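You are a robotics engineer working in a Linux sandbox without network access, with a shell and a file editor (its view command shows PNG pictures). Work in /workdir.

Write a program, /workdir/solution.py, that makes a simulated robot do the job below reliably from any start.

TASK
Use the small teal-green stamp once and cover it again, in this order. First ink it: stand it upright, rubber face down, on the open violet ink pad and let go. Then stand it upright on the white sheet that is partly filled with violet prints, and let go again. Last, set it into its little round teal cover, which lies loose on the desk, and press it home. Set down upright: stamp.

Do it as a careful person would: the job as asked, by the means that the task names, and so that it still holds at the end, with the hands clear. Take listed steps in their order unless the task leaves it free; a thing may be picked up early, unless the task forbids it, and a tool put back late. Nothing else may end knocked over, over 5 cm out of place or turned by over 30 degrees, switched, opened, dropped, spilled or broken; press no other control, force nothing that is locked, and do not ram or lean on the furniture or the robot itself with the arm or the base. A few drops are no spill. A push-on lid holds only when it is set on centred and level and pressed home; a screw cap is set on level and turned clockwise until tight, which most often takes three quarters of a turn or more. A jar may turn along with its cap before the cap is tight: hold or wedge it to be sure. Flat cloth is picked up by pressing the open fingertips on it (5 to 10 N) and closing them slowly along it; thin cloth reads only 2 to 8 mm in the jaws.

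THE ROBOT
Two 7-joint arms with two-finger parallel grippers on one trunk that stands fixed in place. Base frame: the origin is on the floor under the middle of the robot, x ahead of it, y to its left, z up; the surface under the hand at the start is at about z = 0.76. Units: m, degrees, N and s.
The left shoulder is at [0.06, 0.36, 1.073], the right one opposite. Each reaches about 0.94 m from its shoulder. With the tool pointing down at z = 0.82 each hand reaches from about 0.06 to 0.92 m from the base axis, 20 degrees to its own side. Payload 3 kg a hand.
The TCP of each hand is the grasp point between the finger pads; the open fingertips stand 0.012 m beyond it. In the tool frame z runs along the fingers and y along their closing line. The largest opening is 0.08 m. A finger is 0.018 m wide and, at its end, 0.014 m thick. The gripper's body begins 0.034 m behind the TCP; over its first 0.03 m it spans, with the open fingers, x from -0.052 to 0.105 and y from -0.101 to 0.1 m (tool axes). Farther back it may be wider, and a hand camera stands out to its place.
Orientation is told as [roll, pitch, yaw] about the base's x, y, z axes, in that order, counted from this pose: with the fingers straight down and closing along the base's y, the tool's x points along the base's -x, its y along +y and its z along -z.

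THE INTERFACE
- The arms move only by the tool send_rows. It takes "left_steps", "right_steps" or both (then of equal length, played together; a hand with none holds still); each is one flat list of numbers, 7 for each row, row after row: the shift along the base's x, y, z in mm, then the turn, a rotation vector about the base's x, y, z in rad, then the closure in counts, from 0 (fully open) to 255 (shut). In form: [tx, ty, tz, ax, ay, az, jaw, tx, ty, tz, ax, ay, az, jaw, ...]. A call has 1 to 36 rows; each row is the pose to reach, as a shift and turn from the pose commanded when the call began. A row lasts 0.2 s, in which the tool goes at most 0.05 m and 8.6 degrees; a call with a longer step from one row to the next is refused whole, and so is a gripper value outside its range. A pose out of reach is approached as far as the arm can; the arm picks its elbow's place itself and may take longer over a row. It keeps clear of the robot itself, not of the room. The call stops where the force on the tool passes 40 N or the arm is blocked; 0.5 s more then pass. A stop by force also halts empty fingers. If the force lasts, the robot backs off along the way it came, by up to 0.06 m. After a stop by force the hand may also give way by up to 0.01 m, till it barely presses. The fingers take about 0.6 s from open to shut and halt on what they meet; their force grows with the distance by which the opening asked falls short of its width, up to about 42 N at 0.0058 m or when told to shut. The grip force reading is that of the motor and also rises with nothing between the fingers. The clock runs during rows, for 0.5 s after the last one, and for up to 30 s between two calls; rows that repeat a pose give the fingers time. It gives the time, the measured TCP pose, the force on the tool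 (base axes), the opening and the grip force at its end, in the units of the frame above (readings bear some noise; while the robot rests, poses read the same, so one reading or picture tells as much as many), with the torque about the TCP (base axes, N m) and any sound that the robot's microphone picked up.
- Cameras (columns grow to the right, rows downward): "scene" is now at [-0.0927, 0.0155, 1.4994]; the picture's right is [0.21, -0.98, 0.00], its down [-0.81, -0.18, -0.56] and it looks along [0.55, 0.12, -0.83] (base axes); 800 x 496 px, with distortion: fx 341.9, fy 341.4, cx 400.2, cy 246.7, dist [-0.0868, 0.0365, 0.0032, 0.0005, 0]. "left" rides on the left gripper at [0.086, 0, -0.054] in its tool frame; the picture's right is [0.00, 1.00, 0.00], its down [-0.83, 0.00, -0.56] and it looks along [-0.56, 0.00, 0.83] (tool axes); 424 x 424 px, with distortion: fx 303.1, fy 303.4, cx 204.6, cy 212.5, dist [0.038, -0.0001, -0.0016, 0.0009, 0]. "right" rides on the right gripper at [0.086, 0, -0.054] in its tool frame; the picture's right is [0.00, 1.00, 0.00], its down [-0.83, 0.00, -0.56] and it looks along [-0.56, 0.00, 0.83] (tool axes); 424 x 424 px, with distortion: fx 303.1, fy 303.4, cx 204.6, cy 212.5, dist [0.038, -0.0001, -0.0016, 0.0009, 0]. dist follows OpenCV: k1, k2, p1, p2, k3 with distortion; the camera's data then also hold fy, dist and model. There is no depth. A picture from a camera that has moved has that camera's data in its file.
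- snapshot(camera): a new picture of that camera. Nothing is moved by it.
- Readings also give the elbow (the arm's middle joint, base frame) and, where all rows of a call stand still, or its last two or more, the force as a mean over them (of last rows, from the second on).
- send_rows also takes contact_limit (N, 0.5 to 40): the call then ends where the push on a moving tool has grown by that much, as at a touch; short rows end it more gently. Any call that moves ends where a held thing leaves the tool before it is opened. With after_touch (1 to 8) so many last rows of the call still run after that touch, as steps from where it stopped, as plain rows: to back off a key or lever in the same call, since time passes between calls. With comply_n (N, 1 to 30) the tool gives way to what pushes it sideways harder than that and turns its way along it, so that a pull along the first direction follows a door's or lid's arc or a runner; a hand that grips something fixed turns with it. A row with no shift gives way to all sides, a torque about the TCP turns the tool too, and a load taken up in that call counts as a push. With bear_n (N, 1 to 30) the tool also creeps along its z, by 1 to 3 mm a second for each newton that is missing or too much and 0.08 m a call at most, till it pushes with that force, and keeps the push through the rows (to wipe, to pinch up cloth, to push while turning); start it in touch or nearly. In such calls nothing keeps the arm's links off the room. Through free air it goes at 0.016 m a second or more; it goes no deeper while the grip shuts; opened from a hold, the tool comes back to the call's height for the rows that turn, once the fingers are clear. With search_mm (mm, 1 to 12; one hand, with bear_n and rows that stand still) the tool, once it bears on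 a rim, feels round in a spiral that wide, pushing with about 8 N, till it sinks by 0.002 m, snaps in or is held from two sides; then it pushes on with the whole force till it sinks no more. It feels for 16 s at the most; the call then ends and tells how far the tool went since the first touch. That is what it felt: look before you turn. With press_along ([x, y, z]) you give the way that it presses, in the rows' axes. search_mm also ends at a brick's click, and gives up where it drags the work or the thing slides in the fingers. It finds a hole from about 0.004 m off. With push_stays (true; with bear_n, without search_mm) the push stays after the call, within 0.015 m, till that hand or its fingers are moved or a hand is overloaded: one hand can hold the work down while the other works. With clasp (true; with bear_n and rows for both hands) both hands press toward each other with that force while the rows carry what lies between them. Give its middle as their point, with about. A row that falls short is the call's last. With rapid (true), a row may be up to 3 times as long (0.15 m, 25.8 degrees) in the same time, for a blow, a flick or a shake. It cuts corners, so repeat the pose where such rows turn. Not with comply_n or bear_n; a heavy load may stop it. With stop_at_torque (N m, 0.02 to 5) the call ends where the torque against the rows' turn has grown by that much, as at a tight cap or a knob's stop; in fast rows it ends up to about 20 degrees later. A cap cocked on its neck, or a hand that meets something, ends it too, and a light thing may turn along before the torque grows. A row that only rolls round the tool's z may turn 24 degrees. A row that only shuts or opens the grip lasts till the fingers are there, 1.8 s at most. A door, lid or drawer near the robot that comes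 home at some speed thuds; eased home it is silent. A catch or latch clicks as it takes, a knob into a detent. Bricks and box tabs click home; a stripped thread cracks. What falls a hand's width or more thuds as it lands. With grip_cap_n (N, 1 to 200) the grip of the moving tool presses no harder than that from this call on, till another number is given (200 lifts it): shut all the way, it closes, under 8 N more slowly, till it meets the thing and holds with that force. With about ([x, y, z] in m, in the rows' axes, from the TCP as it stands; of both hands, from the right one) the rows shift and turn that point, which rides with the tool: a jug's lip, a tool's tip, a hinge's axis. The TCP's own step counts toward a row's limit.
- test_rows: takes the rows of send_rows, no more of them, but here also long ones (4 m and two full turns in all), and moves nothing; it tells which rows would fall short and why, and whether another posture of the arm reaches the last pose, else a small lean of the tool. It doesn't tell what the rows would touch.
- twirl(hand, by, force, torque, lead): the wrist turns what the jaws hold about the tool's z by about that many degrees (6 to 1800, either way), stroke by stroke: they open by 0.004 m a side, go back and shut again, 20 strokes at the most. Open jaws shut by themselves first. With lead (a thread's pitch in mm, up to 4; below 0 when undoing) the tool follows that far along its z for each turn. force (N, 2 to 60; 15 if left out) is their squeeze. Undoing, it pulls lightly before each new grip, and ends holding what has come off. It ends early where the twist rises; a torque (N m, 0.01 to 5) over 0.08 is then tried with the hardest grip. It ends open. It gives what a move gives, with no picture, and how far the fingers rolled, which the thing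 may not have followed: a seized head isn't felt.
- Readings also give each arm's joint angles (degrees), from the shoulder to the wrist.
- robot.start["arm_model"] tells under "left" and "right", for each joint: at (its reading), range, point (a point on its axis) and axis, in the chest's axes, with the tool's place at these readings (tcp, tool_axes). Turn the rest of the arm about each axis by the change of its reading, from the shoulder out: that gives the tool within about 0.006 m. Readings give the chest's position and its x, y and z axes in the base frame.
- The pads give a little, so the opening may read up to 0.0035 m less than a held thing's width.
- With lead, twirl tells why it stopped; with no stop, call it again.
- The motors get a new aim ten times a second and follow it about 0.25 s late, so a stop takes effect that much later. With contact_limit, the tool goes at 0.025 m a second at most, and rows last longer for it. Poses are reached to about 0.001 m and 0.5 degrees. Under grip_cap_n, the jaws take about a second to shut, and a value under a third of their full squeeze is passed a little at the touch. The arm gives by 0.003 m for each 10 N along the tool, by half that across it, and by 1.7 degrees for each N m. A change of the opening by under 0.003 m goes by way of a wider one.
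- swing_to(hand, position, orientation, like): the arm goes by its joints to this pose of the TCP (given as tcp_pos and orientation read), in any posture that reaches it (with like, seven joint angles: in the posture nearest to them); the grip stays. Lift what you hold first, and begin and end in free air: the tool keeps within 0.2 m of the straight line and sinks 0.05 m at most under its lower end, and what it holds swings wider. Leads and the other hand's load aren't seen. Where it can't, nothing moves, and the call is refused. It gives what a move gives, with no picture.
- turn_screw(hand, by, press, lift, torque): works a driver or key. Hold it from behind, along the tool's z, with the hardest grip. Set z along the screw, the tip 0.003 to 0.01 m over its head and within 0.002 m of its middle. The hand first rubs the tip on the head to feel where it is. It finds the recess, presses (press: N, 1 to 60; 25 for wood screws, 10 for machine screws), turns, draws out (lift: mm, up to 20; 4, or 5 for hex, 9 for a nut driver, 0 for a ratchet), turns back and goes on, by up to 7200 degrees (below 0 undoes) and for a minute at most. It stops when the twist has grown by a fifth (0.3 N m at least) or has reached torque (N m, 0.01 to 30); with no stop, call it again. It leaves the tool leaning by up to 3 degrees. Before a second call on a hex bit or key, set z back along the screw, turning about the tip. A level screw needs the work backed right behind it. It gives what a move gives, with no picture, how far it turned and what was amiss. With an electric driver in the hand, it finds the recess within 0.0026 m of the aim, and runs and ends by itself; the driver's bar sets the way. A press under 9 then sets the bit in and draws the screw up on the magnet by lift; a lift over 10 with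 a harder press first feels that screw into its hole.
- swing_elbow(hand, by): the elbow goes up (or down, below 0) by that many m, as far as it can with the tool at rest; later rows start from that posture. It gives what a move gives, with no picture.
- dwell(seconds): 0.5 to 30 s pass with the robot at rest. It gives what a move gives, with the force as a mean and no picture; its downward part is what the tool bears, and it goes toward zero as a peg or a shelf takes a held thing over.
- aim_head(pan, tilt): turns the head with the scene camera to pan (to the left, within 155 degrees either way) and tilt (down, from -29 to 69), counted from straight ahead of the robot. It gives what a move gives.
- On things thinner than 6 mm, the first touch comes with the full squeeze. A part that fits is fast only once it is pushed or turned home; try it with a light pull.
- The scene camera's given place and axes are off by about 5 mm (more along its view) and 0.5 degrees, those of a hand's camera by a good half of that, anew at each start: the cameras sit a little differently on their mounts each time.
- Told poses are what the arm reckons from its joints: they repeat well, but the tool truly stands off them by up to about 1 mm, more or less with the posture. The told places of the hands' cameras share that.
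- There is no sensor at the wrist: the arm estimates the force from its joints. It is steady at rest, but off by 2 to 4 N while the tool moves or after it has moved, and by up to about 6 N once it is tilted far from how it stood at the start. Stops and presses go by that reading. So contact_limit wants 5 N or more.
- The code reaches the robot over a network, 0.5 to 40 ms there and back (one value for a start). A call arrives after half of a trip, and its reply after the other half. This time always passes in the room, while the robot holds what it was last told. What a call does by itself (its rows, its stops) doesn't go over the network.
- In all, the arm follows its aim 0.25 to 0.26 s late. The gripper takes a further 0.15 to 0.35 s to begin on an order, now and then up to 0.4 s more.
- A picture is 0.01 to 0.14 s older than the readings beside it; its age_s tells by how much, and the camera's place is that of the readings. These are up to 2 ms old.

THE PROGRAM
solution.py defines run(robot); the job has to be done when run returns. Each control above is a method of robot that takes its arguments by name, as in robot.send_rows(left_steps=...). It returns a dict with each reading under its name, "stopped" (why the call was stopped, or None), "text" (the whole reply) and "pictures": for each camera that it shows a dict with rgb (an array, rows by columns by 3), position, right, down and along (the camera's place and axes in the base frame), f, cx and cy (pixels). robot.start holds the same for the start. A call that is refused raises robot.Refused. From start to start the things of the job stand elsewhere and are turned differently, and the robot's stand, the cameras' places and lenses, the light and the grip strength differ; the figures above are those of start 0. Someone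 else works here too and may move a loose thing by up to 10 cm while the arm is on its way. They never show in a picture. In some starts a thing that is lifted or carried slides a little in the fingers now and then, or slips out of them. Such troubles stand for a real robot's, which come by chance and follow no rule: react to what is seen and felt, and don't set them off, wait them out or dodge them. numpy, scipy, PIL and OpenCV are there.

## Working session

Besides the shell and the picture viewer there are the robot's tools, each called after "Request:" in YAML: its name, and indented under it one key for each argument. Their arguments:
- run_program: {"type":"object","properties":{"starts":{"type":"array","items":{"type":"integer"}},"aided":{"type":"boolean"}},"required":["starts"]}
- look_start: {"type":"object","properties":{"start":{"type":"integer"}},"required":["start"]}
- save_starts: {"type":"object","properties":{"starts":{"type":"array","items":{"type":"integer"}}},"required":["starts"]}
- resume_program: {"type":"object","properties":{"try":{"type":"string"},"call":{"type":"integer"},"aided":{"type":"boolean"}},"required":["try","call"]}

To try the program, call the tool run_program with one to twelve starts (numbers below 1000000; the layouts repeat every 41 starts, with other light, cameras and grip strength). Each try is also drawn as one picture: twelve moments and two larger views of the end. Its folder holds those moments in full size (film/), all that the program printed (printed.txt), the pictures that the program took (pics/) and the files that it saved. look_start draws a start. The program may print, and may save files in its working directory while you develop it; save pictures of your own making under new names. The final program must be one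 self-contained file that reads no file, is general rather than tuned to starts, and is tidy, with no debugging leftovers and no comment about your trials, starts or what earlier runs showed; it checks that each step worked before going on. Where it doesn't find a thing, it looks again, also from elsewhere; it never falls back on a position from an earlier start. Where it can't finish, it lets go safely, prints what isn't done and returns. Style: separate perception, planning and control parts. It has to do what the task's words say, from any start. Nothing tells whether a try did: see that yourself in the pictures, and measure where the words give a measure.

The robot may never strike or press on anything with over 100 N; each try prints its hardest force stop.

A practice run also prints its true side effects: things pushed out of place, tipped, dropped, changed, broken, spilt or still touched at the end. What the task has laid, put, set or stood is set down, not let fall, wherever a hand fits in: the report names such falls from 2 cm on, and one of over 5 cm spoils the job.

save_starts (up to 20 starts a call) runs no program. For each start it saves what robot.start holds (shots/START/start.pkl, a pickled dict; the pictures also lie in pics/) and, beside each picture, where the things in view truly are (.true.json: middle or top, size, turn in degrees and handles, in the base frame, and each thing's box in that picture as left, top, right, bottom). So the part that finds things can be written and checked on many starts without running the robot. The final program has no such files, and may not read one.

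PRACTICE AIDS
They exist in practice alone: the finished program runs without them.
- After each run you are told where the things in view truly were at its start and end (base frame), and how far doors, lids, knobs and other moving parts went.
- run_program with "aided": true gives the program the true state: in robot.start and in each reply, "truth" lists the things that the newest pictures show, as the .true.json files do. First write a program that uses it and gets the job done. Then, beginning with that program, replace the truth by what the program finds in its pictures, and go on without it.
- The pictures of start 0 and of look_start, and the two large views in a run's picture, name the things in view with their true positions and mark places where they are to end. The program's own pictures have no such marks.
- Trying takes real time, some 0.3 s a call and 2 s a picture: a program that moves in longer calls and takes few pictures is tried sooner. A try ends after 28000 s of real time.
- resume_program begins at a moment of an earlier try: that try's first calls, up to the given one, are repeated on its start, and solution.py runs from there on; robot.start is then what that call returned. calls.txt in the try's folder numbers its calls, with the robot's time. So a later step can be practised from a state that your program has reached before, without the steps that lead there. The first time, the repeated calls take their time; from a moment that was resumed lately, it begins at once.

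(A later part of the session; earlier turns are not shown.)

```bash
cd /workdir && cat src/00_head.py src/45_things.py src/60_plan.py
```

```text
"""Ink the teal stamp, print it on the sheet and press it into its cover.

The file has four parts: perception (pictures to places), planning (places to
arm paths), control (paths to robot calls) and the job that strings them together.
Lengths are in metres and angles in degrees, in the robot's base frame.
"""
from dataclasses import dataclass, replace

import cv2
import numpy as np
from scipy import ndimage
from scipy.optimize import least_squares
from scipy.spatial.transform import Rotation

# ----------------------------------------------------------------------------
# What is known beforehand: the desk's height and the shapes of the things
# ----------------------------------------------------------------------------
DESK_Z = 0.76
WALL_OVERHANG = 0.06       # the side wall begins this far before the desk's near edge
UP = np.array([0.0, 0.0, 1.0])

# Bodies of revolution, as (height over the foot, radius).
STAMP_PROFILE = np.array([
    (0.0, 8.6), (2.0, 9.9), (4.0, 12.1), (6.0, 12.7), (8.0, 12.75), (10.0, 12.1), (13.0, 11.0),
    (16.0, 10.2), (20.0, 9.3), (26.0, 8.4), (33.0, 7.5), (38.6, 7.0), (39.3, 6.6)]) / 1000
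COVER_PROFILE = np.array([(0.0, 12.5), (2.9, 12.8), (5.7, 12.85)]) / 1000
INKED_HEIGHT = 0.012       # up to here the inked stamp has the pad's colour
STAIN_BLUENESS = 0.22      # teal that is bluer than this has ink on it
LYING_TILT = 101.0         # of the stamp's axis, when it lies on its side
SELF_RIGHTING = 26.0       # from this tilt it still drops back on its face
COVER_FLOOR = 0.002        # the stamp's foot is this high when it is pressed home
COVER_SEAT = 0.003         # and this high when it stands loose in the cover
COVER_RIM = 0.006
COVERED_PROFILE = np.vstack([COVER_PROFILE, STAMP_PROFILE[STAMP_PROFILE[:, 0] > 0.003] + (COVER_FLOOR, 0)])
PAD_SIZE = (0.095, 0.064)
PAD_HEIGHT = 0.012
SHEET_SIZE = (0.297, 0.210)
SURVEY_WIDTH = 1.0


class Trouble(Exception):
    """A step cannot go on in the way that it was begun."""
    weight = 1


class Blocked(Trouble):
    """The arm has met something where it had reckoned with free air."""
    weight = 2


class DeadEnd(Trouble):
    """Trouble that another attempt is unlikely to get past."""
    weight = 4


def unit(v):
    return v / np.linalg.norm(v, axis=-1, keepdims=True)


def heading(degrees):
    """Level unit vectors that point the given way."""
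    a = np.radians(degrees)
    return np.stack([np.cos(a), np.sin(a), np.zeros_like(a)], -1)


def bearing(v):
    return np.degrees(np.arctan2(v[..., 1], v[..., 0]))


def apart(a, b):
    """The distance between points as seen from above."""
    return np.linalg.norm(a[..., :2] - b[..., :2], axis=-1)


# ----------------------------------------------------------------------------
# Perception: the things of the job, as last seen
# Each has a place (None while it is lost) and finds itself anew in views.
# ----------------------------------------------------------------------------
class Thing:
    name = ""
    place = None
    leeway = 0.0            # how far from its place the stamp is still well on it

    def find(self, views, desk):
        """Updates the place from some views; False if they don't show the thing."""
        raise NotImplementedError

    def bears(self, stamp):
        """Whether the stamp's foot is on this thing."""
        return apart(stamp.foot, self.place) < self.leeway and abs(stamp.foot[2] - self.place[2]) < 0.004


class TealThing(Thing):
    shape = None
    piece = None

    def find(self, views, desk):
        piece = (self.piece and follow_piece(views[-1], self.piece)) or find_piece(views, desk, self.shape)
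        self.piece = piece or self.piece
        return piece is not None


class Stamp(TealThing):
    name = "the teal stamp"
    shape = STAMP

    @property
    def place(self):
        return self.piece and self.piece.foot


class Cover(TealThing):
    name = "the teal cover"
    shape = COVER

    @property
    def place(self):
        return self.piece and self.piece.foot + COVER_FLOOR * UP

    def is_exposed(self, view):
        """Whether a view would show a fair part of it, if it is still in its place."""
        inside = self.piece.silhouette(view)
        return view.clear[inside].sum() > 0.3 * inside.sum()

    def hidden_in(self, view):
        return view.without([self.piece.middle + 1.15 * (self.piece.surface - self.piece.middle)])


class LostStamp(Stamp):
    """The stamp while nothing is known of its pose. It takes two views to find it."""

    def __init__(self, cover):
        self.cover = cover

    def find(self, views, desk):
        stamp = find_fallen_stamp([self.cover.hidden_in(view) for view in views], desk)
        self.piece = stamp and settled(stamp, self.cover.piece)
        return stamp is not None


class Pad(Thing):
    name = "the violet ink pad"
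    leeway = 0.018

    def find(self, views, desk):
        pad = find_pad(views, Patch.covering(desk.corners(SURVEY_WIDTH), 0.002))
        if pad:
            self.place = pad.centre + PAD_HEIGHT * UP
        return pad is not None


class Sheet(Thing):
    name = "the printed sheet"
    leeway = 0.03
    prints = None

    def find(self, views, desk):
        if self.place is not None and on_sheet(views[-1], self.place):
            return True
        found = find_sheet(views, Patch.covering(desk.corners(SURVEY_WIDTH), 0.003))
        if found:
            self.prints, self.place = found
        return found is not None


# ----------------------------------------------------------------------------
# Planning: clear paths
# A path is an array of poses, joined by straight lines.
# ----------------------------------------------------------------------------
LOW_THINGS = 0.013          # anything flat may lie anywhere on the desk, up to this height
WALL_DOUBT = 0.012
AMPLE_MARGIN = 0.04
UNREACHED = -9.0
CRUISE_HEIGHT = 0.10
HOVER = 0.055
GRASP_HEIGHT = 0.030
CARRY_HEIGHTS = (0.031, 0.062)      # the stamp clears the low things even when it has slid down in the fingers
YAWS = np.arange(-270.0, 271.0, 15.0)
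GRASP_PITCHES = (0.0, 18.0, -18.0, -25.0, 32.0, 44.0)
RIGHTING_GRASPS = ((180.0, -22.0, 58.0), (0.0, 41.0, -36.0))      # facing, and the pitches that the desk allows
RELAYING_PITCHES = (0.0, 18.0, -18.0, 32.0, 41.0)
TURNING_LIFTS = (0.02, 0.047)
EASY_REACH = 0.55


class Obstacles:
    """The desk with its walls, and a map of the heights of the tall things on it."""

    def __init__(self, desk, patch=None, heights=None):
        self.desk = desk
        self.patch = patch or Patch.covering(desk.corners(SURVEY_WIDTH), 0.004)
        self.heights = np.zeros((self.patch.rows, self.patch.cols)) if heights is None else heights
        if self.heights.any():
            cells, nearest = ndimage.distance_transform_edt(self.heights == 0, return_indices=True)
            self.distance, self.top = cells * self.patch.cell, DESK_Z + self.heights[tuple(nearest)]
        else:
            self.distance, self.top = np.ones_like(self.heights), self.heights

    def changed(self, place, radius, height):
        """The same with another height inside a circle."""
        inside = apart(self.patch.places(), place) < radius
        return Obstacles(self.desk, self.patch, np.where(inside, height, self.heights))

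    def to_tall_things(self, points, spread=0.0):
        """Distance from the tall things, taken as that much wider."""
        row, col = (np.clip(np.round(i).astype(int), 0, n - 1)
                    for i, n in zip(self.patch.index(points), self.heights.shape))
        return np.hypot(*np.maximum([self.distance[row, col] - spread, points[..., 2] - self.top[row, col]], 0))

    def hazard(self, paths):
        """How much of each path runs where a dropped stamp may leave the desk or end up hard to get at."""
        points = np.linspace(paths[:, :-1, :3], paths[:, 1:, :3], 12) * [1, 1, 0]
        rooms = np.array([self.desk.to_near_edge(points) / 0.12, self.desk.room(points) / 0.12,
                          self.to_tall_things(points) / 0.08])
        return ((np.maximum(1 - rooms, 0) ** 2).sum(0).mean(0) * apart(paths[:, :-1], paths[:, 1:])).sum(1)

    def margin(self, centres, radii, tips):
        """Free room around sets of balls. The first few, the tips, may come down to the desk."""
        walls = self.desk.room(centres) - radii - WALL_DOUBT
        things = 2.5 * (self.to_tall_things(centres, BALL_GAP * (np.arange(len(radii)) >= tips)) - radii)
        floor = 3.0 * (centres[..., 2] - radii - DESK_Z - LOW_THINGS)[:, tips:]
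        return np.minimum(np.minimum(walls, things).min(1), floor.min(1))


def leg_lengths(paths):
    """How long each straight piece takes, in full-speed rows."""
    legs = np.diff(paths, axis=-2)
    return np.maximum(np.linalg.norm(legs[..., :3], axis=-1) / 0.04, np.linalg.norm(legs[..., 3:], axis=-1) / 8.0)


def as_paths(*poses):
    return np.stack(np.broadcast_arrays(*poses), -2)


def placed(poses, position):
    return np.concatenate([np.broadcast_to(position, poses[..., :3].shape), poses[..., 3:]], -1)


def raised(poses, z):
    return shifted(poses, np.maximum(z - poses[..., 2:3], 0) * UP)


def hang(opening):
    """How far the foot of the tapered stamp is below the TCP, as told by its width between the fingers."""
    heights, radii = STAMP_PROFILE[STAMP_PROFILE[:, 0] >= 0.02][::-1].T
    return GRASP_HEIGHT + np.interp(opening / 2, radii, heights) - heights[-1]


def much_alike(poses, pose):
    """Which poses are within a finger's width and about 20 degrees of a given one."""
    return (apart(poses, pose) < 0.015) & ((tool_axes(poses) * tool_axes(pose)).sum((1, 2)) > 2.88)


def risk(margin):
    return np.where(margin > 0, 60 * (1 - np.minimum(margin / AMPLE_MARGIN, 1)) ** 2, np.inf)


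@dataclass(frozen=True)
class Hold:
    """How to take the stamp."""
    approach: np.ndarray        # path that ends over the grasp
    grasp: np.ndarray
    opening: float
    joints: np.ndarray          # the arm's posture at the grasp
    cost: float


@dataclass(frozen=True)
class Carry:
    """How to take the stamp and move it."""
    hold: Hold
    transfer: np.ndarray        # path of the lifted stamp
    goal: np.ndarray            # where its foot is to be
    cost: float


def cheapest(carries):
    return min(filter(None, carries), key=lambda carry: carry.cost, default=None)


class Planner:
    """Chooses paths for one arm, as it stands, by following them with a model of the arm."""

    def __init__(self, arm, joints, pose, opening, obstacles, failed_grasps=()):
        self.arm, self.joints, self.pose, self.obstacles = arm, joints, pose, obstacles
        self.fingers, self.hang, self.failed_grasps = finger_balls(opening), hang(opening), failed_grasps

    def margins(self, q, frames, tips, obstacles):
        room = obstacles.margin(*self.arm.balls(frames, tips), len(tips))
        return np.minimum(room, AMPLE_MARGIN * (self.arm.slack(q) - 1) / 12)

    def trace(self, q, paths, tips, obstacles):
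        """The postures at the ends of paths, and the margins on the way and at the ends.

        A path that begins in a tight spot is judged by how much tighter it gets.
        """
        q = np.broadcast_to(q, (len(paths), 7)).copy()
        last = self.margins(q, self.arm.forward(q), tips, obstacles)
        credit, least = np.maximum(0.004 - last, 0), np.full(len(q), AMPLE_MARGIN)
        live = np.ones(len(q), bool)
        for begin, end, length in zip(paths[:, :-1].swapaxes(0, 1), paths[:, 1:].swapaxes(0, 1), leg_lengths(paths).T):
            count = np.ceil(1.4 * length)
            for step in range(1, int(count.max(initial=0)) + 1):
                on = np.flatnonzero(live & (step <= count))
                if len(on):
                    poses = begin[on] + (step / count[on])[:, None] * (end - begin)[on]
                    q[on], frames, miss = self.arm.follow(q[on], poses, 6 if step == 1 else 2)
                    live[on] = miss < 0.002
                    last[on] = self.margins(q[on], frames, tips, obstacles)
                    least[on] = np.minimum(least[on], last[on] + credit[on])
        return q, np.where(live, least, UNREACHED), np.where(live, last, UNREACHED)

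    def is_clear(self, *poses):
        return self.trace(self.joints, as_paths(self.pose, *poses)[None], self.fingers, self.obstacles)[1][0] > 0

    def ways(self, goals):
        """Paths to the goals: straight over the top, then with the turn made early, late or at roomy places."""
        desk = self.obstacles.desk
        start = np.broadcast_to(self.pose, goals.shape)
        first, last = raised(start, DESK_Z + CRUISE_HEIGHT), raised(goals, DESK_Z + CRUISE_HEIGHT)
        ahead, left = desk.local(self.pose[:3])
        aside = min(left, desk.wall - 0.3)
        beside, inner, behind, outer = (desk.place(a, b, max(first[0, 2], DESK_Z + height)) for a, b, height in (
            (ahead, aside, 0.2), (desk.near + 0.1, aside, 0.2),
            (desk.near - 0.20, left, 0.34), (desk.near - 0.16, aside, 0.34)))
        middles = [(first, last), (placed(goals, first[:, :3]), last), (first, placed(start, last[:, :3])),
                   (placed(start, beside), placed(goals, beside)), (placed(start, inner), placed(goals, inner)),
                   (placed(goals, inner), last), (placed(start, inner), last),
                   (placed(start, behind), placed(start, outer))]
        return np.array([as_paths(start, first, *middle, last, goals) for middle in middles])

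    def reach(self, goals):
        """For each goal the best path, the posture at its end and its cost."""
        ways = self.ways(goals)
        length = leg_lengths(ways).sum(-1)
        q, cost = np.zeros(length.shape + (7,)), np.full(length.shape, np.inf)
        q[0], least, last = self.trace(self.joints, ways[0], self.fingers, self.obstacles)
        cost[0] = length[0] + risk(least)
        hopeful = length + np.where(last == UNREACHED, 0, risk(last)) < cost[0] - 2
        hopeful[0] = False
        hopeful &= self.arm.may_reach(goals)
        q[hopeful], least, _ = self.trace(self.joints, ways[hopeful], self.fingers, self.obstacles)
        cost[hopeful] = length[hopeful] + risk(least)
        best = np.argmin(cost, 0), np.arange(len(goals))
        return ways[best], q[best], cost[best]

    def route(self, goals, dislike=0.0):
        """The path to the best of some goals, or None."""
        paths, _, cost = self.reach(goals)
        cost = cost + dislike
        return paths[np.argmin(cost)] if np.isfinite(cost).any() else None

    def route_to_view(self, point, distance, lean=10.0, turn=0.0):
        """A path to a pose whose camera sees the point from that distance, or None.

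        It looks about lean degrees off the vertical, and turn degrees off the way from the shoulder.
        """
        yaw = bearing(point - self.arm.shoulder) + turn
        leans, offs = (a.ravel() for a in np.meshgrid(lean + np.arange(0, 37, 12), np.arange(-105, 106, 15)))
        turns = make_poses(np.zeros(3), yaw + offs, CAMERA_LEAN - leans)
        along = np.array([-np.sin(np.radians(CAMERA_LEAN)), 0, np.cos(np.radians(CAMERA_LEAN))])
        goals = shifted(turns, point - tool_axes(turns) @ (CAMERA_IN_TOOL + distance * along))
        return self.route(goals, 0.6 * (leans - lean) + 0.3 * np.abs(offs))

    def route_to_rest(self, outward):
        """A path to a high pose in front of the shoulder, as nearly that far to the arm's own side as it can be."""
        offs = np.arange(0.0, 0.36, 0.07)
        places = self.arm.shoulder + [0.36, 0, 0.03] + np.outer(self.arm.side * (outward - offs), [0, 1, 0])
        return self.route(make_poses(places, 0.0), 150 * offs)

    def stances(self, grasps, opening, around):
        """Approach paths, postures and costs of some poses that hold the stamp."""
        hovers = shifted(grasps, HOVER * UP)
        paths, q, cost = self.reach(hovers)
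        for failed in self.failed_grasps:
            cost[much_alike(grasps, failed)] = np.inf
        on = np.isfinite(cost)
        q[on], least, _ = self.trace(q[on], as_paths(hovers, grasps)[on], finger_balls(opening), around)
        cost[on] += risk(least)
        return paths, q, cost

    def transfers(self, q, grasps, ends, around):
        """For each pair of grasp and end pose the best way between them, and its cost.

        The stamp stays low and over open desk where it can, so that little comes of a slip.
        """
        sideways = np.cross(UP, unit(ends[0, :3] - grasps[0, :3] + 1e-6))
        detours = np.array([(share, turned, aside) for share in (0.3, 0.7) for turned in (share, 0.0, 1.0)
                            for aside in (0.0, -0.05, 0.05, -0.1, 0.1, -0.16, 0.16)])
        pair = np.repeat(np.arange(len(grasps)), len(detours))
        share, turned, aside = np.tile(detours, (len(grasps), 1)).T[..., None]
        first, change = grasps[pair], (ends - grasps)[pair]
        middles = placed(first + turned * change, (first + share * change)[:, :3] + aside * sideways)
        stamp = Piece(STAMP, grasps[0, :3] - self.hang * UP, UP)
        tips = np.vstack([finger_balls(0.02), stamp_balls(stamp, grasps[0])])
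        for height in CARRY_HEIGHTS:
            lifted = raised(as_paths(grasps[pair], middles, ends[pair]), DESK_Z + height + self.hang)
            paths = np.concatenate([grasps[pair, None], lifted, ends[pair, None]], 1)
            _, least, _ = self.trace(q[pair], paths, tips, around)
            cost = leg_lengths(paths).sum(1) + risk(least) + 250 * around.hazard(lifted)
            if np.isfinite(cost).any():
                break
        best = np.argmin(cost.reshape(len(grasps), -1), 1) + len(detours) * np.arange(len(grasps))
        return lifted[best], cost[best] + 1000 * (height - CARRY_HEIGHTS[0])

    def carrying(self, foot, goal, pitch, around):
        """The best way to bring the stamp from foot to goal with the hand at a given pitch, or None."""
        grasps, ends = (make_poses(place + GRASP_HEIGHT * UP, YAWS, pitch) for place in (foot, goal))
        approaches, q, pick_cost = self.stances(grasps, GRASP_OPENING, around)
        if np.isinf(pick_cost).all():
            return None
        ways, _, place_cost = self.stances(ends, GRASP_OPENING, around)
        if np.isinf(place_cost).all():
            return None
        place_cost = place_cost - leg_lengths(ways).sum(1)
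        guess = pick_cost[:, None] + place_cost + np.abs(YAWS[:, None] - YAWS) / 8.0
        picks, places = np.unravel_index(np.argsort(guess, None)[:min(12, np.isfinite(guess).sum())], guess.shape)
        transfers, costs = self.transfers(q[picks], grasps[picks], ends[places], around)
        return cheapest(Carry(Hold(approaches[i], grasps[i], GRASP_OPENING, q[i], pick_cost[i]), transfer, goal,
                              pick_cost[i] + cost + place_cost[j] + abs(pitch))
                        for i, j, transfer, cost in zip(picks, places, transfers, costs) if cost < np.inf)

    def carry(self, foot, goal, around):
        """The best way to bring the stamp from foot to goal, or None. Around leaves the stamp out."""
        best = None
        for pitch in GRASP_PITCHES:
            if best and best.cost - sum(leg_lengths(p).sum() for p in (best.hold.approach, best.transfer)) < abs(pitch):
                break
            best = cheapest([best, self.carrying(foot, goal, pitch, around)])
        return best

    def holds(self, stamp, facing, pitches, around):
        """The ways to take the fallen stamp with the hand's yaw that far from its axis."""
        grasps, opening = fallen_grasps(stamp, facing, pitches)
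        return [Hold(approach, grasp, opening, q, cost)
                for grasp, approach, q, cost in zip(grasps, *self.stances(grasps, opening, around)) if cost < np.inf]

    def turning(self, stamp, hold, tip, swings, spots, around):
        """The best way to tip the fallen stamp up, swing it round and put it down on one of some spots, or None."""
        grasp, held = hold.grasp, in_tool(stamp, hold.grasp)
        forward = heading(grasp[3]) @ heading(bearing(stamp.axis))
        turns = make_poses(np.zeros(3), grasp[3] + swings, grasp[4] - forward * tip)
        turns = np.array([resting_pose(pose, held, np.zeros(3)) for pose in turns])
        turn, spot, late = (a.ravel() for a in np.indices((len(turns), len(spots), 2)))
        ends = shifted(turns[turn], spots[spot])
        middles = np.where(late[:, None], ends * [1, 1, 1, 1, 0, 0] + grasp * [0, 0, 0, 0, 1, 1], (grasp + ends) / 2)
        tips = np.vstack([finger_balls(hold.opening), stamp_balls(stamp, grasp)])
        topples = spots[spot] + 0.06 * heading(bearing(stamp.axis) + swings[turn])
        drawbacks = 40 * ~around.desk.holds(topples, 0.02) + 100 * apart(spots[spot], stamp.middle)
        for lift in TURNING_LIFTS:
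            lifted = shifted(as_paths(grasp, middles, ends), lift * UP)
            paths = as_paths(grasp, *lifted.swapaxes(0, 1), ends)
            _, least, _ = self.trace(hold.joints, paths, tips, around)
            cost = leg_lengths(paths).sum(1) + risk(least) + drawbacks + 2000 * lift
            if np.isfinite(cost).any():
                best = np.argmin(cost)
                return Carry(hold, lifted[best], spots[spot[best]], hold.cost + cost[best])
        return None

    def righting(self, stamp, spots, around):
        """The best way to turn the fallen stamp up so far that it settles on its face, or None."""
        ways, swings = [], np.arange(-180.0, 181.0, 15.0)
        for facing, pitch, utmost in RIGHTING_GRASPS:
            tip = min(stamp.tilt, abs(utmost - pitch))
            if stamp.tilt - tip < SELF_RIGHTING:
                ways += [self.turning(stamp, hold, tip, swings, spots, around)
                         for hold in self.holds(stamp, facing, [pitch], around)]
        return cheapest(ways)

    def relaying(self, stamp, spots, around):
        """A way to lay the fallen stamp flat with its top toward the shoulder, where it can be righted; or None."""
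        tip = stamp.tilt - LYING_TILT
        holds = [hold for facing in range(0, 360, 30 if abs(tip) < 25 else 180)
                 for hold in self.holds(stamp, facing, RELAYING_PITCHES, around)]
        holds.sort(key=lambda hold: hold.cost + abs(hold.grasp[4]) + 1000 * hold.opening)
        for spot in spots:
            inward = bearing(self.arm.shoulder - spot)
            laid = lying(stamp, spot, inward)
            alike = apart(laid.middle, stamp.middle) < 0.02 and laid.axis @ stamp.axis > 0.96
            if holds and not alike and self.righting(laid, spot[None], around):
                swings = inward - bearing(stamp.axis) + np.array([-360.0, 0.0, 360.0])
                places = np.array([[*laid.foot[:2], spot[2]]])
                best = cheapest(self.turning(stamp, hold, tip, swings, places, around) for hold in holds[:8])
                if best:
                    return best
        return None

    def rescue(self, stamp, clearings, around):
        """The best next move for the fallen stamp, where it lies or on a clearing near by; or None."""
        room = np.min([around.desk.room(clearings) / 2, around.desk.to_near_edge(clearings) / 1.2,
                       around.to_tall_things(clearings)], 0)
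        drawbacks = (apart(clearings, stamp.middle) + 3 * np.abs(apart(clearings, self.arm.shoulder) - EASY_REACH)
                     - 5 * np.minimum(room, 0.12))
        spots = np.vstack([righting_spot(stamp), clearings[np.argsort(drawbacks)[:18:3]]])
        return self.righting(stamp, spots, around) or self.relaying(stamp, spots, around)

    def onward(self, goal):
        """The path that takes the lifted stamp to over a goal, or None."""
        turns = shifted(self.pose, goal + self.hang * UP - self.pose[:3])
        for turn in (0.0, 30.0, 60.0, 100.0, 150.0):
            ends = turns + make_poses(np.zeros(3), np.unique([-turn, turn]))
            paths, cost = self.transfers(np.tile(self.joints, (len(ends), 1)), np.tile(self.pose, (len(ends), 1)),
                                         ends, self.obstacles)
            if np.isfinite(cost).any():
                return paths[np.argmin(cost)]
        return None


def stamp_balls(stamp, grasp):
    held = in_tool(stamp, grasp)
    return with_radius(held.foot + np.outer([0.008, 0.022], held.axis), 0.013)


def in_tool(piece, pose):
    return piece.moved(tool_axes(pose).T, -pose[:3] @ tool_axes(pose))


def in_base(piece, pose):
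    return piece.moved(tool_axes(pose), pose[:3])


def fallen_grasps(stamp, facing, pitches):
    """Poses that grip the fallen stamp across its neck, or else about its middle, and the opening that they need."""
    point, clearance = (stamp.middle, 0.006) if facing % 180 else (stamp.foot + GRASP_HEIGHT * stamp.axis, 0.008)
    yaws = (bearing(stamp.axis) + facing) % 360 - np.array([[360.0], [0.0]])
    poses = make_poses(point, yaws, np.array(pitches)).reshape(-1, 6)
    tools = tool_axes(poses)
    poses = shifted(poses, tools[..., 2] / tools[:, 2:, 2] * clearance * np.sin(np.radians(stamp.tilt)))
    x, y, z = np.moveaxis((stamp.surface.reshape(-1, 3) - poses[:, None, :3]) @ tools, -1, 0)
    return poses, 2 * np.abs(y[(np.abs(x) < 0.012) & (z < 0.014)]).max() + 0.011


def righting_spot(stamp):
    """A flat place for the fallen stamp to stand: where it lies, or downhill from what it is propped on."""
    if abs(stamp.tilt - LYING_TILT) < 1:
        return np.append(stamp.middle[:2], stamp.level)
    downhill = heading(bearing(stamp.axis)) * (-1 if 45 < stamp.tilt < LYING_TILT else 1)
    return np.append(stamp.middle[:2], stamp.level) + 0.04 * downhill


def resting_pose(pose, held, place):
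    """The pose, turned like a given one, that has the held stamp all but down, with its foot over a place."""
    stamp = in_base(held, pose)
    return shifted(pose, place + 0.002 * UP - np.append(stamp.foot[:2], stamp.level))


def upright_pose(pose, held, foot):
    """The pose nearest to a given one that has the held stamp upright with its foot at a point."""
    axis = tool_axes(pose) @ held.axis
    about = np.cross(axis, UP)
    tool = Rotation.from_rotvec(unit(about + 1e-12) * np.arccos(np.clip(axis[2], -1, 1))).as_matrix() @ tool_axes(pose)
    yaw, pitch, roll = Rotation.from_matrix(tool @ TOOL_DOWN).as_euler("ZYX", degrees=True)
    return make_poses(foot - tool @ held.foot, yaw + 360 * round((pose[3] - yaw) / 360), pitch, roll)


def peeking_pose(pose):
    """A pose close by from which the camera sees, past the held stamp, what lies under this one."""
    return shifted(pose, (0.006 + 0.0007 * max(pose[4], 0)) * heading(pose[3]))
```

```bash
cd /workdir && cat src/70_hand.py src/80_job.py
```

```text
# ----------------------------------------------------------------------------
# Control: the robot's calls
# ----------------------------------------------------------------------------
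ROWS_A_CALL = 20
SETTLING_ROWS = 3
GENTLE_GRIP = 5.0           # for a tapered thing on its side: squeezed hard, it shoots off like a pip if it slips
LIGHT_GRIP = 10.0           # for carrying it upright
FIRM_GRIP = 25.0            # for pressing
TOUCH_FORCE = 6.0
CREEP = 0.025               # the pace at which a row is a millimetre long


class Body:
    """The robot with its latest readings."""

    def __init__(self, robot):
        self.robot, self.readings = robot, robot.start
        self.sounds = ""

    def act(self, control, **arguments):
        try:
            self.readings = getattr(self.robot, control)(**arguments)
        except self.robot.Refused as refusal:
            raise Trouble(f"the robot refused a move ({refusal})") from refusal
        self.sounds += "".join(line for line in self.readings["text"].splitlines() if line.startswith("heard"))
        return self.readings

    def picture(self, camera):
        return View.of(self.robot.snapshot(camera=camera)["pictures"][camera])


class Hand:
    """One arm with its gripper and camera."""

    def __init__(self, body, name):
        start = body.robot.start
        self.body, self.name = body, name
        self.arm = Arm(start["arm_model"][name], start["chest position"], start["chest axes"])
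        self.aim = np.zeros(6)
        self.aim = self.pose
        self.jaws = FULL_OPENING
        told, tool = View.of(start["pictures"][name]), tool_axes(self.pose)
        self.camera_place, self.camera_axes = (told.position - self.pose[:3]) @ tool, tool.T @ told.axes
        self.correction = None

    def reading(self, what):
        return self.body.readings[f"{self.name}_{what}"]

    @property
    def pose(self):
        """The measured pose, with as many whole turns of yaw as the aim has."""
        roll, pitch, yaw = self.reading("orientation")
        return make_poses(self.reading("tcp_pos"), yaw + 360 * round((self.aim[3] - yaw) / 360), pitch, roll)

    @property
    def holding(self):
        return self.jaws == 0 and self.reading("opening") > 0.010

    @property
    def twisted(self):
        """Whether the elbow has wandered far to one side, as it does over many moves."""
        return abs(self.reading("joint angles")[2]) > 45

    def planner(self, obstacles, failed_grasps=()):
        joints = np.radians(self.reading("joint angles"))
        return Planner(self.arm, joints, self.aim, self.reading("opening"), obstacles, failed_grasps)

    def dress(self, view):
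        """A picture of this hand's camera, placed by the measured pose and with the fingers blanked."""
        tcp, tool = self.pose[:3], tool_axes(self.pose)
        view = replace(view, position=tcp + tool @ self.camera_place, axes=tool @ self.camera_axes)
        if self.correction is not None:
            view = view.corrected(self.correction)
        slack = 0.004 if self.correction is None else 0.0
        return view.without([tcp + corners @ tool.T for corners in finger_solids(self.reading("opening"), slack)])

    def look(self):
        return self.dress(self.body.picture(self.name))

    def play(self, poses, **options):
        """Sends poses as rows. Tells why they were cut short, or None."""
        origin, counts = self.aim, float(np.clip(255 * (1 - self.jaws / FULL_OPENING), 0, 255))
        for first in range(0, len(poses), ROWS_A_CALL):
            part = np.array(poses[first:first + ROWS_A_CALL])
            turns = Rotation.from_matrix(tool_axes(part) @ tool_axes(self.aim).T).as_rotvec()
            rows = np.column_stack([1000 * (part[:, :3] - self.aim[:3]), turns, np.full(len(part), counts)])
            stopped = self.body.act("send_rows", **{f"{self.name}_steps": rows.ravel().tolist()}, **options)["stopped"]
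            self.aim = self.pose if stopped else part[-1]
            if stopped:
                if "blocked" in stopped:
                    self.retrace(np.array([origin, *poses[:first + ROWS_A_CALL]]))
                return stopped
        return None

    def retrace(self, poses):
        """Goes back by a few of the poses among which the arm was stopped."""
        reached = np.argmin(leg_lengths(as_paths(poses, self.aim)))
        self.play(poses[:reached][:-4:-1])

    def move(self, path, pace=1.0, settle=SETTLING_ROWS, **options):
        """Follows a path, halting briefly at its corners. Tells why it was cut short, or None."""
        poses, last = [], self.aim
        for goal in np.reshape(path, (-1, 6)):
            count = int(np.ceil(leg_lengths(np.array([last, goal]))[0] / pace - 1e-3))
            if count:
                poses += [*np.linspace(last, goal, count + 1)[1:], goal]
            last = goal
        return self.play(poses + [last] * settle, **options)

    def travel(self, path, pace=1.0, **options):
        """Follows a path through free air, and makes sure of having got there."""
        if path is None:
            raise Trouble(f"the {self.name} arm has no clear way")
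        stopped = self.move(path, pace, **options)
        if stopped:
            raise (Blocked if "blocked" in stopped else Trouble)(f"the {self.name} arm was {stopped}")
        miss, self.aim = np.linalg.norm((self.pose - self.aim)[:3]), self.pose
        if miss > 0.004:
            raise Trouble(f"the {self.name} arm fell short")

    def feel_to(self, pose):
        """Goes slowly to a pose close to things. Tells whether it got there without a touch."""
        stopped = self.move(pose, 0.08, contact_limit=10.0)
        self.aim = self.pose
        return not stopped

    def open(self, width):
        self.jaws = width
        self.play([self.aim] * 5)

    def grip(self, force):
        """Shuts the jaws with that force and tells the width of what they hold."""
        rows = 4 if self.holding else 10
        self.jaws = 0.0
        self.play([self.aim] * rows, grip_cap_n=force)
        return self.reading("opening")

    def touch_down(self, depth, force=TOUCH_FORCE):
        """Creeps down until it feels that force; False if there was nothing within that depth."""
        return bool(self.move(shifted(self.aim, -depth * UP), CREEP, settle=0, contact_limit=force))

    def dab(self, depth, gap=0.0):
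        """Closes a gap, pushes down in one stroke and eases off. Tells whether it met something firm.

        Paper creeps away under a lingering light touch, so none is made.
        """
        near = shifted(self.aim, -max(gap - 0.001, 0) * UP)
        if self.play([near, near, shifted(self.aim, -(gap + depth) * UP)]):
            return self.holding
        give = self.pose[2] - self.aim[2]
        self.play([shifted(self.aim, (give + 0.001) * UP)])
        return give > 0.002

    def raise_elbow(self):
        self.body.act("swing_elbow", hand=self.name, by=0.2)
        self.aim = self.pose


# ----------------------------------------------------------------------------
# The job
# ----------------------------------------------------------------------------
PATIENCE = 12               # the weight of trouble at which a step is given up
CARRY_PACE = 0.4
LINE_UP_GAP = 0.005
DAB_DEPTH = 0.006           # the arm gives by this much, and so presses with about 10 N
HOME_DEPTHS = (0.007, 0.013)
RIM_SHIFTS = np.array([(0, 0), (2, 0), (-2, 0), (0, 2), (0, -2)]) / 1000
CALIBRATION_LOOKS = ((0.26, 10.0, -45.0), (0.15, 34.0, -45.0), (0.15, 34.0, 45.0), (0.26, 22.0, 45.0))
CLOSE_LOOKS = ((0.22, 22.0, 0.0), (0.26, 32.0, 60.0), (0.26, 32.0, -60.0))


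class Job:
    def __init__(self, robot):
        self.body = Body(robot)
        self.hand, self.other = Hand(self.body, "left"), Hand(self.body, "right")
        self.stamp, self.pad, self.sheet, self.cover = Stamp(), Pad(), Sheet(), Cover()
        self.map = None             # the obstacles, without the teal stamp
        self.clearings = None       # places where there is room to lay it down
        self.grasped = None         # the stamp in the tool's frame, as it was gripped
        self.held = None            # the same as it sits now
        self.left_on = None         # the target on which it was pressed and let go, till it is taken again
        self.failed_grasps = []     # those begun since the last one that worked
        self.cover_misses = 0
        self.troubles = 0           # what has gone wrong in the present step, in weights of trouble

    @property
    def desk(self):
        return self.map.desk

    @property
    def capped(self):
        return "snap" in self.body.sounds

    @property
    def carried(self):
        return in_base(self.held, self.hand.pose)

    @property
    def carrying_grip(self):
        return GENTLE_GRIP if self.stamp.piece.fallen else LIGHT_GRIP

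    def stands_on(self, target):
        """Whether the stamp, as last seen, is still where it was set on the target."""
        stamp = self.stamp.piece
        return not stamp.fallen and (self.capped or (self.left_on is target and target.bears(stamp)))

    def planner(self, hand=None):
        """A planner for an empty hand, which keeps clear of the stamp too."""
        obstacles = self.map
        if self.stamp.piece:
            top = self.stamp.piece.surface[..., 2].max()
            obstacles = obstacles.changed(self.stamp.piece.middle, 0.014, top - DESK_Z)
        return (hand or self.hand).planner(obstacles, self.failed_grasps)

    # Looking around ---------------------------------------------------------
    def first_sight_of_desk(self):
        pictures = self.body.robot.start["pictures"]
        views = [View.of(pictures["scene"])] + [h.dress(View.of(pictures[h.name])) for h in (self.hand, self.other)]
        for pan in (0.0, 35.0, -35.0, None):
            desk = find_desk(views)
            if desk:
                return desk
            if pan is not None:
                self.body.act("aim_head", pan=pan, tilt=50.0)
                views.append(self.body.picture("scene"))
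        raise Trouble("the desk is not in sight")

    def looks(self, stations):
        """Views from those stations (point, distance, lean, turn) that the empty hand can get to."""
        for station in stations:
            if self.hand.twisted and self.desk.room(self.hand.pose[:3]) > 0.25:
                self.hand.raise_elbow()
            path = self.planner().route_to_view(*station)
            if path is not None:
                self.hand.travel(path)
                yield self.hand.look()

    def row_of_stations(self, ahead, distance, lean=10.0, turn=0.0):
        desk = self.desk
        return [(desk.place(desk.near + ahead, desk.wall - aside), distance, lean, turn)
                for aside in np.arange(0.18, 0.63, 0.11)]

    def search(self, thing, near=None):
        """Looks for a thing near a point or where it was last seen, then all over the desk from several sides."""
        near = thing.place if near is None else near
        stations = [] if near is None else [(near, *look) for look in CLOSE_LOOKS]
        stations += self.row_of_stations(0.14, 0.3, 25.0, -50.0) + self.row_of_stations(0.38, 0.3, 25.0, 50.0)[::-1]
        stations += self.row_of_stations(0.25, 0.42, 20.0, 30.0)
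        views = []
        for view in self.looks(stations):
            views.append(view)
            if thing.find(views[-5:], self.desk):
                return
        raise DeadEnd(f"{thing.name} is nowhere to be seen")

    def seek_stamp(self, near=None):
        """Finds the stamp, and has a better look if it turns up far from where it was sought."""
        lost = LostStamp(self.cover)
        self.search(lost, near)
        if near is None or apart(lost.place, near) > 0.035:
            self.search(lost)
        self.stamp.piece = lost.piece

    def calibrate(self, earlier=()):
        """Finds out how the camera sits on the hand, from views of the prints."""
        views = [*earlier, *self.looks((self.sheet.prints, *look) for look in CALIBRATION_LOOKS)]
        self.hand.correction = calibrate(views, self.sheet.prints)

    def work_with(self, hand, idle):
        """Parks the idle arm and brings the working one in front of the body."""
        idle.travel(self.planner(idle).route_to_rest(0.14))
        self.hand, self.other = hand, idle
        hand.travel(self.planner().route_to_rest(-0.14))
        hand.raise_elbow()

    def survey(self):
        self.map = self.map or Obstacles(self.first_sight_of_desk())
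        self.work_with(self.hand, self.other)
        views = list(self.looks(self.row_of_stations(0.25, 0.42)))
        if not views:
            raise Trouble("the arm has no way to look over the desk")
        self.map = Obstacles(find_desk(views) or self.desk)
        if not self.sheet.find(views, self.desk):
            self.search(self.sheet)
        self.calibrate(views[-2:])
        if self.hand.correction is not None:
            views = [view.corrected(self.hand.correction) for view in views]
        self.map = Obstacles(self.desk, self.map.patch, tall_things(views, self.desk, self.map.patch))
        self.clearings = find_clearings(views, self.desk, self.map.patch)
        for view in views:
            for piece, _ in find_pieces(view, self.desk):
                self.map = self.map.changed(piece.middle, 0.024, 0.0)
        for thing in (self.pad, self.cover):
            if not thing.find(views, self.desk):
                self.search(thing)
        if not self.stamp.find(views, self.desk):
            self.seek_stamp()

    # Picking up -------------------------------------------------------------
    def plan_carry(self, plan):
        """What plan makes of the working hand's planner, after a change of hands if only the other is up to it."""
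        carry = plan(self.planner())
        if carry is None and plan(self.planner(self.other)):
            self.work_with(self.other, self.hand)
            if self.hand.correction is None:
                self.calibrate()
            carry = plan(self.planner())
        if carry is None:
            self.failed_grasps.clear()
            raise DeadEnd("neither arm has a way to move the stamp")
        return carry

    def spot_stamp(self, expected):
        """Makes sure that the stamp is still under the open hand, and tells how far it is from where expected."""
        found = self.stamp.find([self.cover.hidden_in(self.hand.look())], self.desk) and self.stamp.piece
        if not found or apart(found.middle, expected.middle) > 0.012 or found.axis @ expected.axis < 0.95:
            raise Trouble("the stamp is not where it was")
        return found.middle - expected.middle

    def take(self, hold):
        hand, expected = self.hand, self.stamp.piece
        self.failed_grasps.append(hold.grasp)
        hand.jaws = hold.opening
        hand.travel(hold.approach)
        grasp = shifted(hold.grasp, self.spot_stamp(expected))
        hand.travel(shifted(grasp, 0.04 * UP), 0.5)
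        if hand.feel_to(grasp):
            hand.feel_to(shifted(hold.grasp, self.spot_stamp(expected)))
        elif not expected.fallen or hand.aim[2] > grasp[2] + 0.008:
            raise Trouble("the hand met something on its way down to the stamp")
        if not 0.012 < hand.grip(self.carrying_grip) < hold.opening - 0.003:
            hand.open(hold.opening)
            raise Trouble("the fingers missed the stamp")
        self.failed_grasps.clear()
        self.left_on = None
        self.grasped = self.held = in_tool(self.stamp.piece, hand.pose)

    def pick_up(self, target):
        """Takes the standing stamp and brings it to over the target."""
        carry = self.plan_carry(lambda planner: planner.carry(self.stamp.place, target.place, self.map))
        self.take(carry.hold)
        self.hand.travel([*carry.transfer[:-1], peeking_pose(carry.transfer[-1])], CARRY_PACE)

    def stand_up(self):
        """Sets the fallen stamp back on its face, or else lays it so that the next attempt can."""
        carry = self.plan_carry(lambda planner: planner.rescue(self.stamp.piece, self.clearings, self.map))
        self.take(carry.hold)
        end = resting_pose(carry.transfer[-1], self.held, carry.goal)
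        self.hand.travel(carry.transfer + self.hand.aim - carry.hold.grasp, CARRY_PACE)
        self.hand.feel_to(end)
        laid_flat = self.carried.tilt > 2 * SELF_RIGHTING
        self.let_go(carry.goal[2])
        if laid_flat or not self.stamp.find([self.hand.look()], self.desk):
            raise Trouble("the stamp does not stand yet")

    # Setting down -----------------------------------------------------------
    def look_holding(self):
        """Sees how the stamp sits in the fingers now. Gives the view with the stamp blanked."""
        view, pose = self.hand.look(), self.hand.pose
        stamp = find_held_stamp(view, in_base(self.grasped, pose), tool_axes(pose))
        if stamp is None:
            self.put_back()
            raise Trouble("the stamp was not seen in the fingers")
        self.held = in_tool(stamp, pose)
        return view.without([stamp.surface])

    def hover_over(self, place):
        path = self.hand.planner(self.map).onward(place)
        if path is not None:
            self.hand.grip(self.carrying_grip)
            self.hand.travel([*path[:-1], peeking_pose(path[-1])], CARRY_PACE)
        return path is not None

    def look_round(self, target):
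        """Looks for the target under the lifted stamp, and then from a ring of places round about."""
        ring = iter(target.place + 0.08 * heading(np.arange(0.0, 360.0, 60.0)))
        views = [self.look_holding()]
        while not target.find(views, self.desk):
            if not any(self.hover_over(place) for place in ring):
                return False
            views.append(self.look_holding())
        return True

    def close_in(self, target):
        """Gets the stamp over the target as it lies now."""
        for _ in range(4):
            if not self.look_round(target):
                break
            if apart(self.hand.aim, peeking_pose(placed(self.hand.aim, target.place))) < 0.02:
                return
            if not self.hover_over(target.place):
                break
        self.put_back()
        self.search(target)
        raise Trouble(f"{target.name} had to be sought with an empty hand")

    def line_up(self, target, offset, tolerance):
        """Holds the stamp upright with its foot that far from the target's place, making up for slides."""
        hand = self.hand
        for _ in range(3):
            stamp, foot = self.carried, target.place + offset
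            if apart(stamp.foot, foot) < tolerance and abs(stamp.foot[2] - foot[2]) < 0.002:
                return
            pose = upright_pose(hand.aim, self.held, foot)
            if stamp.tilt < 2 or not hand.planner(self.map).is_clear(pose):
                pose = shifted(hand.aim, foot - stamp.foot)
            if not hand.feel_to(pose):
                raise Trouble("the stamp was stopped before it was lined up")
            hand.grip(FIRM_GRIP)
            view = self.look_holding()
            if target is self.cover and target.is_exposed(view) and not target.find([view], self.desk):
                raise Trouble("the cover is no longer seen under the stamp")

    def height_over(self, target):
        return self.carried.foot[2] - target.place[2]

    def press_on(self, target):
        """Presses the rubber face on the pad or the sheet."""
        self.line_up(target, LINE_UP_GAP * UP, 0.004)
        if not self.hand.dab(DAB_DEPTH, self.height_over(target)) or self.height_over(target) > 0.005:
            raise Trouble(f"{target.name} was not felt where it should be")

    def seat_in_cover(self):
        """Lowers the stamp into the cover, a little to one side after a miss. False if it lands on the rim."""
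        hand, rim = self.hand, COVER_RIM - COVER_FLOOR
        aside = RIM_SHIFTS[self.cover_misses % len(RIM_SHIFTS)] @ heading(hand.aim[3] + np.array([0.0, 90.0]))
        self.line_up(self.cover, aside + (rim + LINE_UP_GAP) * UP, 0.001)
        if not hand.touch_down(rim + LINE_UP_GAP + 0.012) or not hand.holding:
            raise Trouble("the cover was not felt")
        if not self.capped:
            self.look_holding()
        return self.capped or self.height_over(self.cover) < 0.0023

    def press_into_cover(self):
        """Presses the stamp home, and harder if no snap is heard. A miss may turn it in the fingers: it is put back."""
        if self.seat_in_cover():
            for depth in HOME_DEPTHS:
                self.hand.dab(depth)
                if self.capped:
                    return
        self.cover_misses += 1
        self.put_back()
        raise Trouble("the cover did not snap on")

    def let_go(self, level):
        self.stamp.piece = Piece(COVERED_STAMP if self.capped else STAMP, np.append(self.carried.foot[:2], level), UP)
        self.hand.open(max(GRASP_OPENING, self.hand.reading("opening") + 0.014))
        self.held = None
        self.hand.travel(shifted(self.hand.aim, HOVER * UP), 0.4)

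    def put_back(self):
        """Stands the held stamp where it came from, or else right where it is."""
        origin = self.stamp.piece
        if self.hover_over(origin.foot):
            self.hand.feel_to(resting_pose(self.hand.aim, self.held, origin.foot))
        else:
            self.hand.touch_down(self.carried.level - DESK_Z + 0.01)
        self.let_go(origin.level)

    def confirm(self, target):
        if not (self.stamp.find([self.hand.look()], self.desk) and self.stands_on(target)):
            raise Trouble(f"the stamp is not seen standing on {target.name}")

    # The steps --------------------------------------------------------------
    def back_off(self):
        """Lifts the hand clear, and finds the stamp again if the hand does not hold it."""
        hand = self.hand
        if hand.holding:
            hand.grip(self.carrying_grip)       # fingers that have just lost the stamp take a while to shut
        if hand.holding and not self.stamp.piece.fallen:
            hand.travel(raised(hand.aim, DESK_Z + CARRY_HEIGHTS[0] + hang(hand.reading("opening"))), 0.3)
            return
        if self.held:
            if hand.holding:
                hand.touch_down(self.carried.level - DESK_Z + 0.003)
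            self.let_go(DESK_Z)
        hand.travel(raised(hand.aim, DESK_Z + CRUISE_HEIGHT), 0.4)
        self.seek_stamp(self.stamp.place)

    def set_on(self, target):
        if not self.hand.holding:
            self.pick_up(target)
        self.close_in(target)
        if target is self.cover:
            self.press_into_cover()
        else:
            self.press_on(target)
        self.left_on = target
        self.let_go(DESK_Z if self.capped else target.place[2])

    def bring(self, target):
        """Stands the stamp on a target and lets go, from whatever state an earlier attempt has left."""
        if self.troubles:
            self.back_off()
            if self.stands_on(target) and not self.hand.holding:
                return
        if self.stamp.piece.fallen:
            self.stand_up()
        if not self.capped:
            self.set_on(target)
        self.confirm(target)

    def persist(self, name, step):
        """Does a step, and tries again after what goes wrong."""
        self.troubles = 0
        while self.troubles < PATIENCE:
            try:
                return step()
            except Trouble as trouble:
                print(f"Trying to {name}: {trouble}.")
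                self.troubles += trouble.weight
                if isinstance(trouble, Blocked):
                    self.map = Obstacles(self.desk.cramped(WALL_DOUBT), self.map.patch, self.map.heights)
        raise Trouble("too many attempts failed")

    def empty_hand(self):
        if self.hand.holding:
            self.put_back()

    def withdraw(self):
        if self.map:
            self.hand.travel(raised(self.hand.aim, DESK_Z + CRUISE_HEIGHT), 0.4)
            self.hand.travel(self.planner().route_to_rest(-0.14))


def run(robot):
    job = Job(robot)
    steps = [("look over the desk", job.survey),
             ("ink the stamp", lambda: job.bring(job.pad)),
             ("stamp the sheet", lambda: job.bring(job.sheet)),
             ("cover the stamp", lambda: job.bring(job.cover))]
    try:
        while steps:
            job.persist(*steps[0])
            print(f"Done: {steps.pop(0)[0]}.")
    except Exception as trouble:        # whatever it was, the stamp is put down and the hand is cleared
        print(f"Gave up: {trouble}. Not done: {', '.join(name for name, _ in steps)}.")
    for ending in (job.empty_hand, job.withdraw):
        try:
            ending()
        except Trouble as trouble:
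            print(f"While getting the hand clear: {trouble}.")
```

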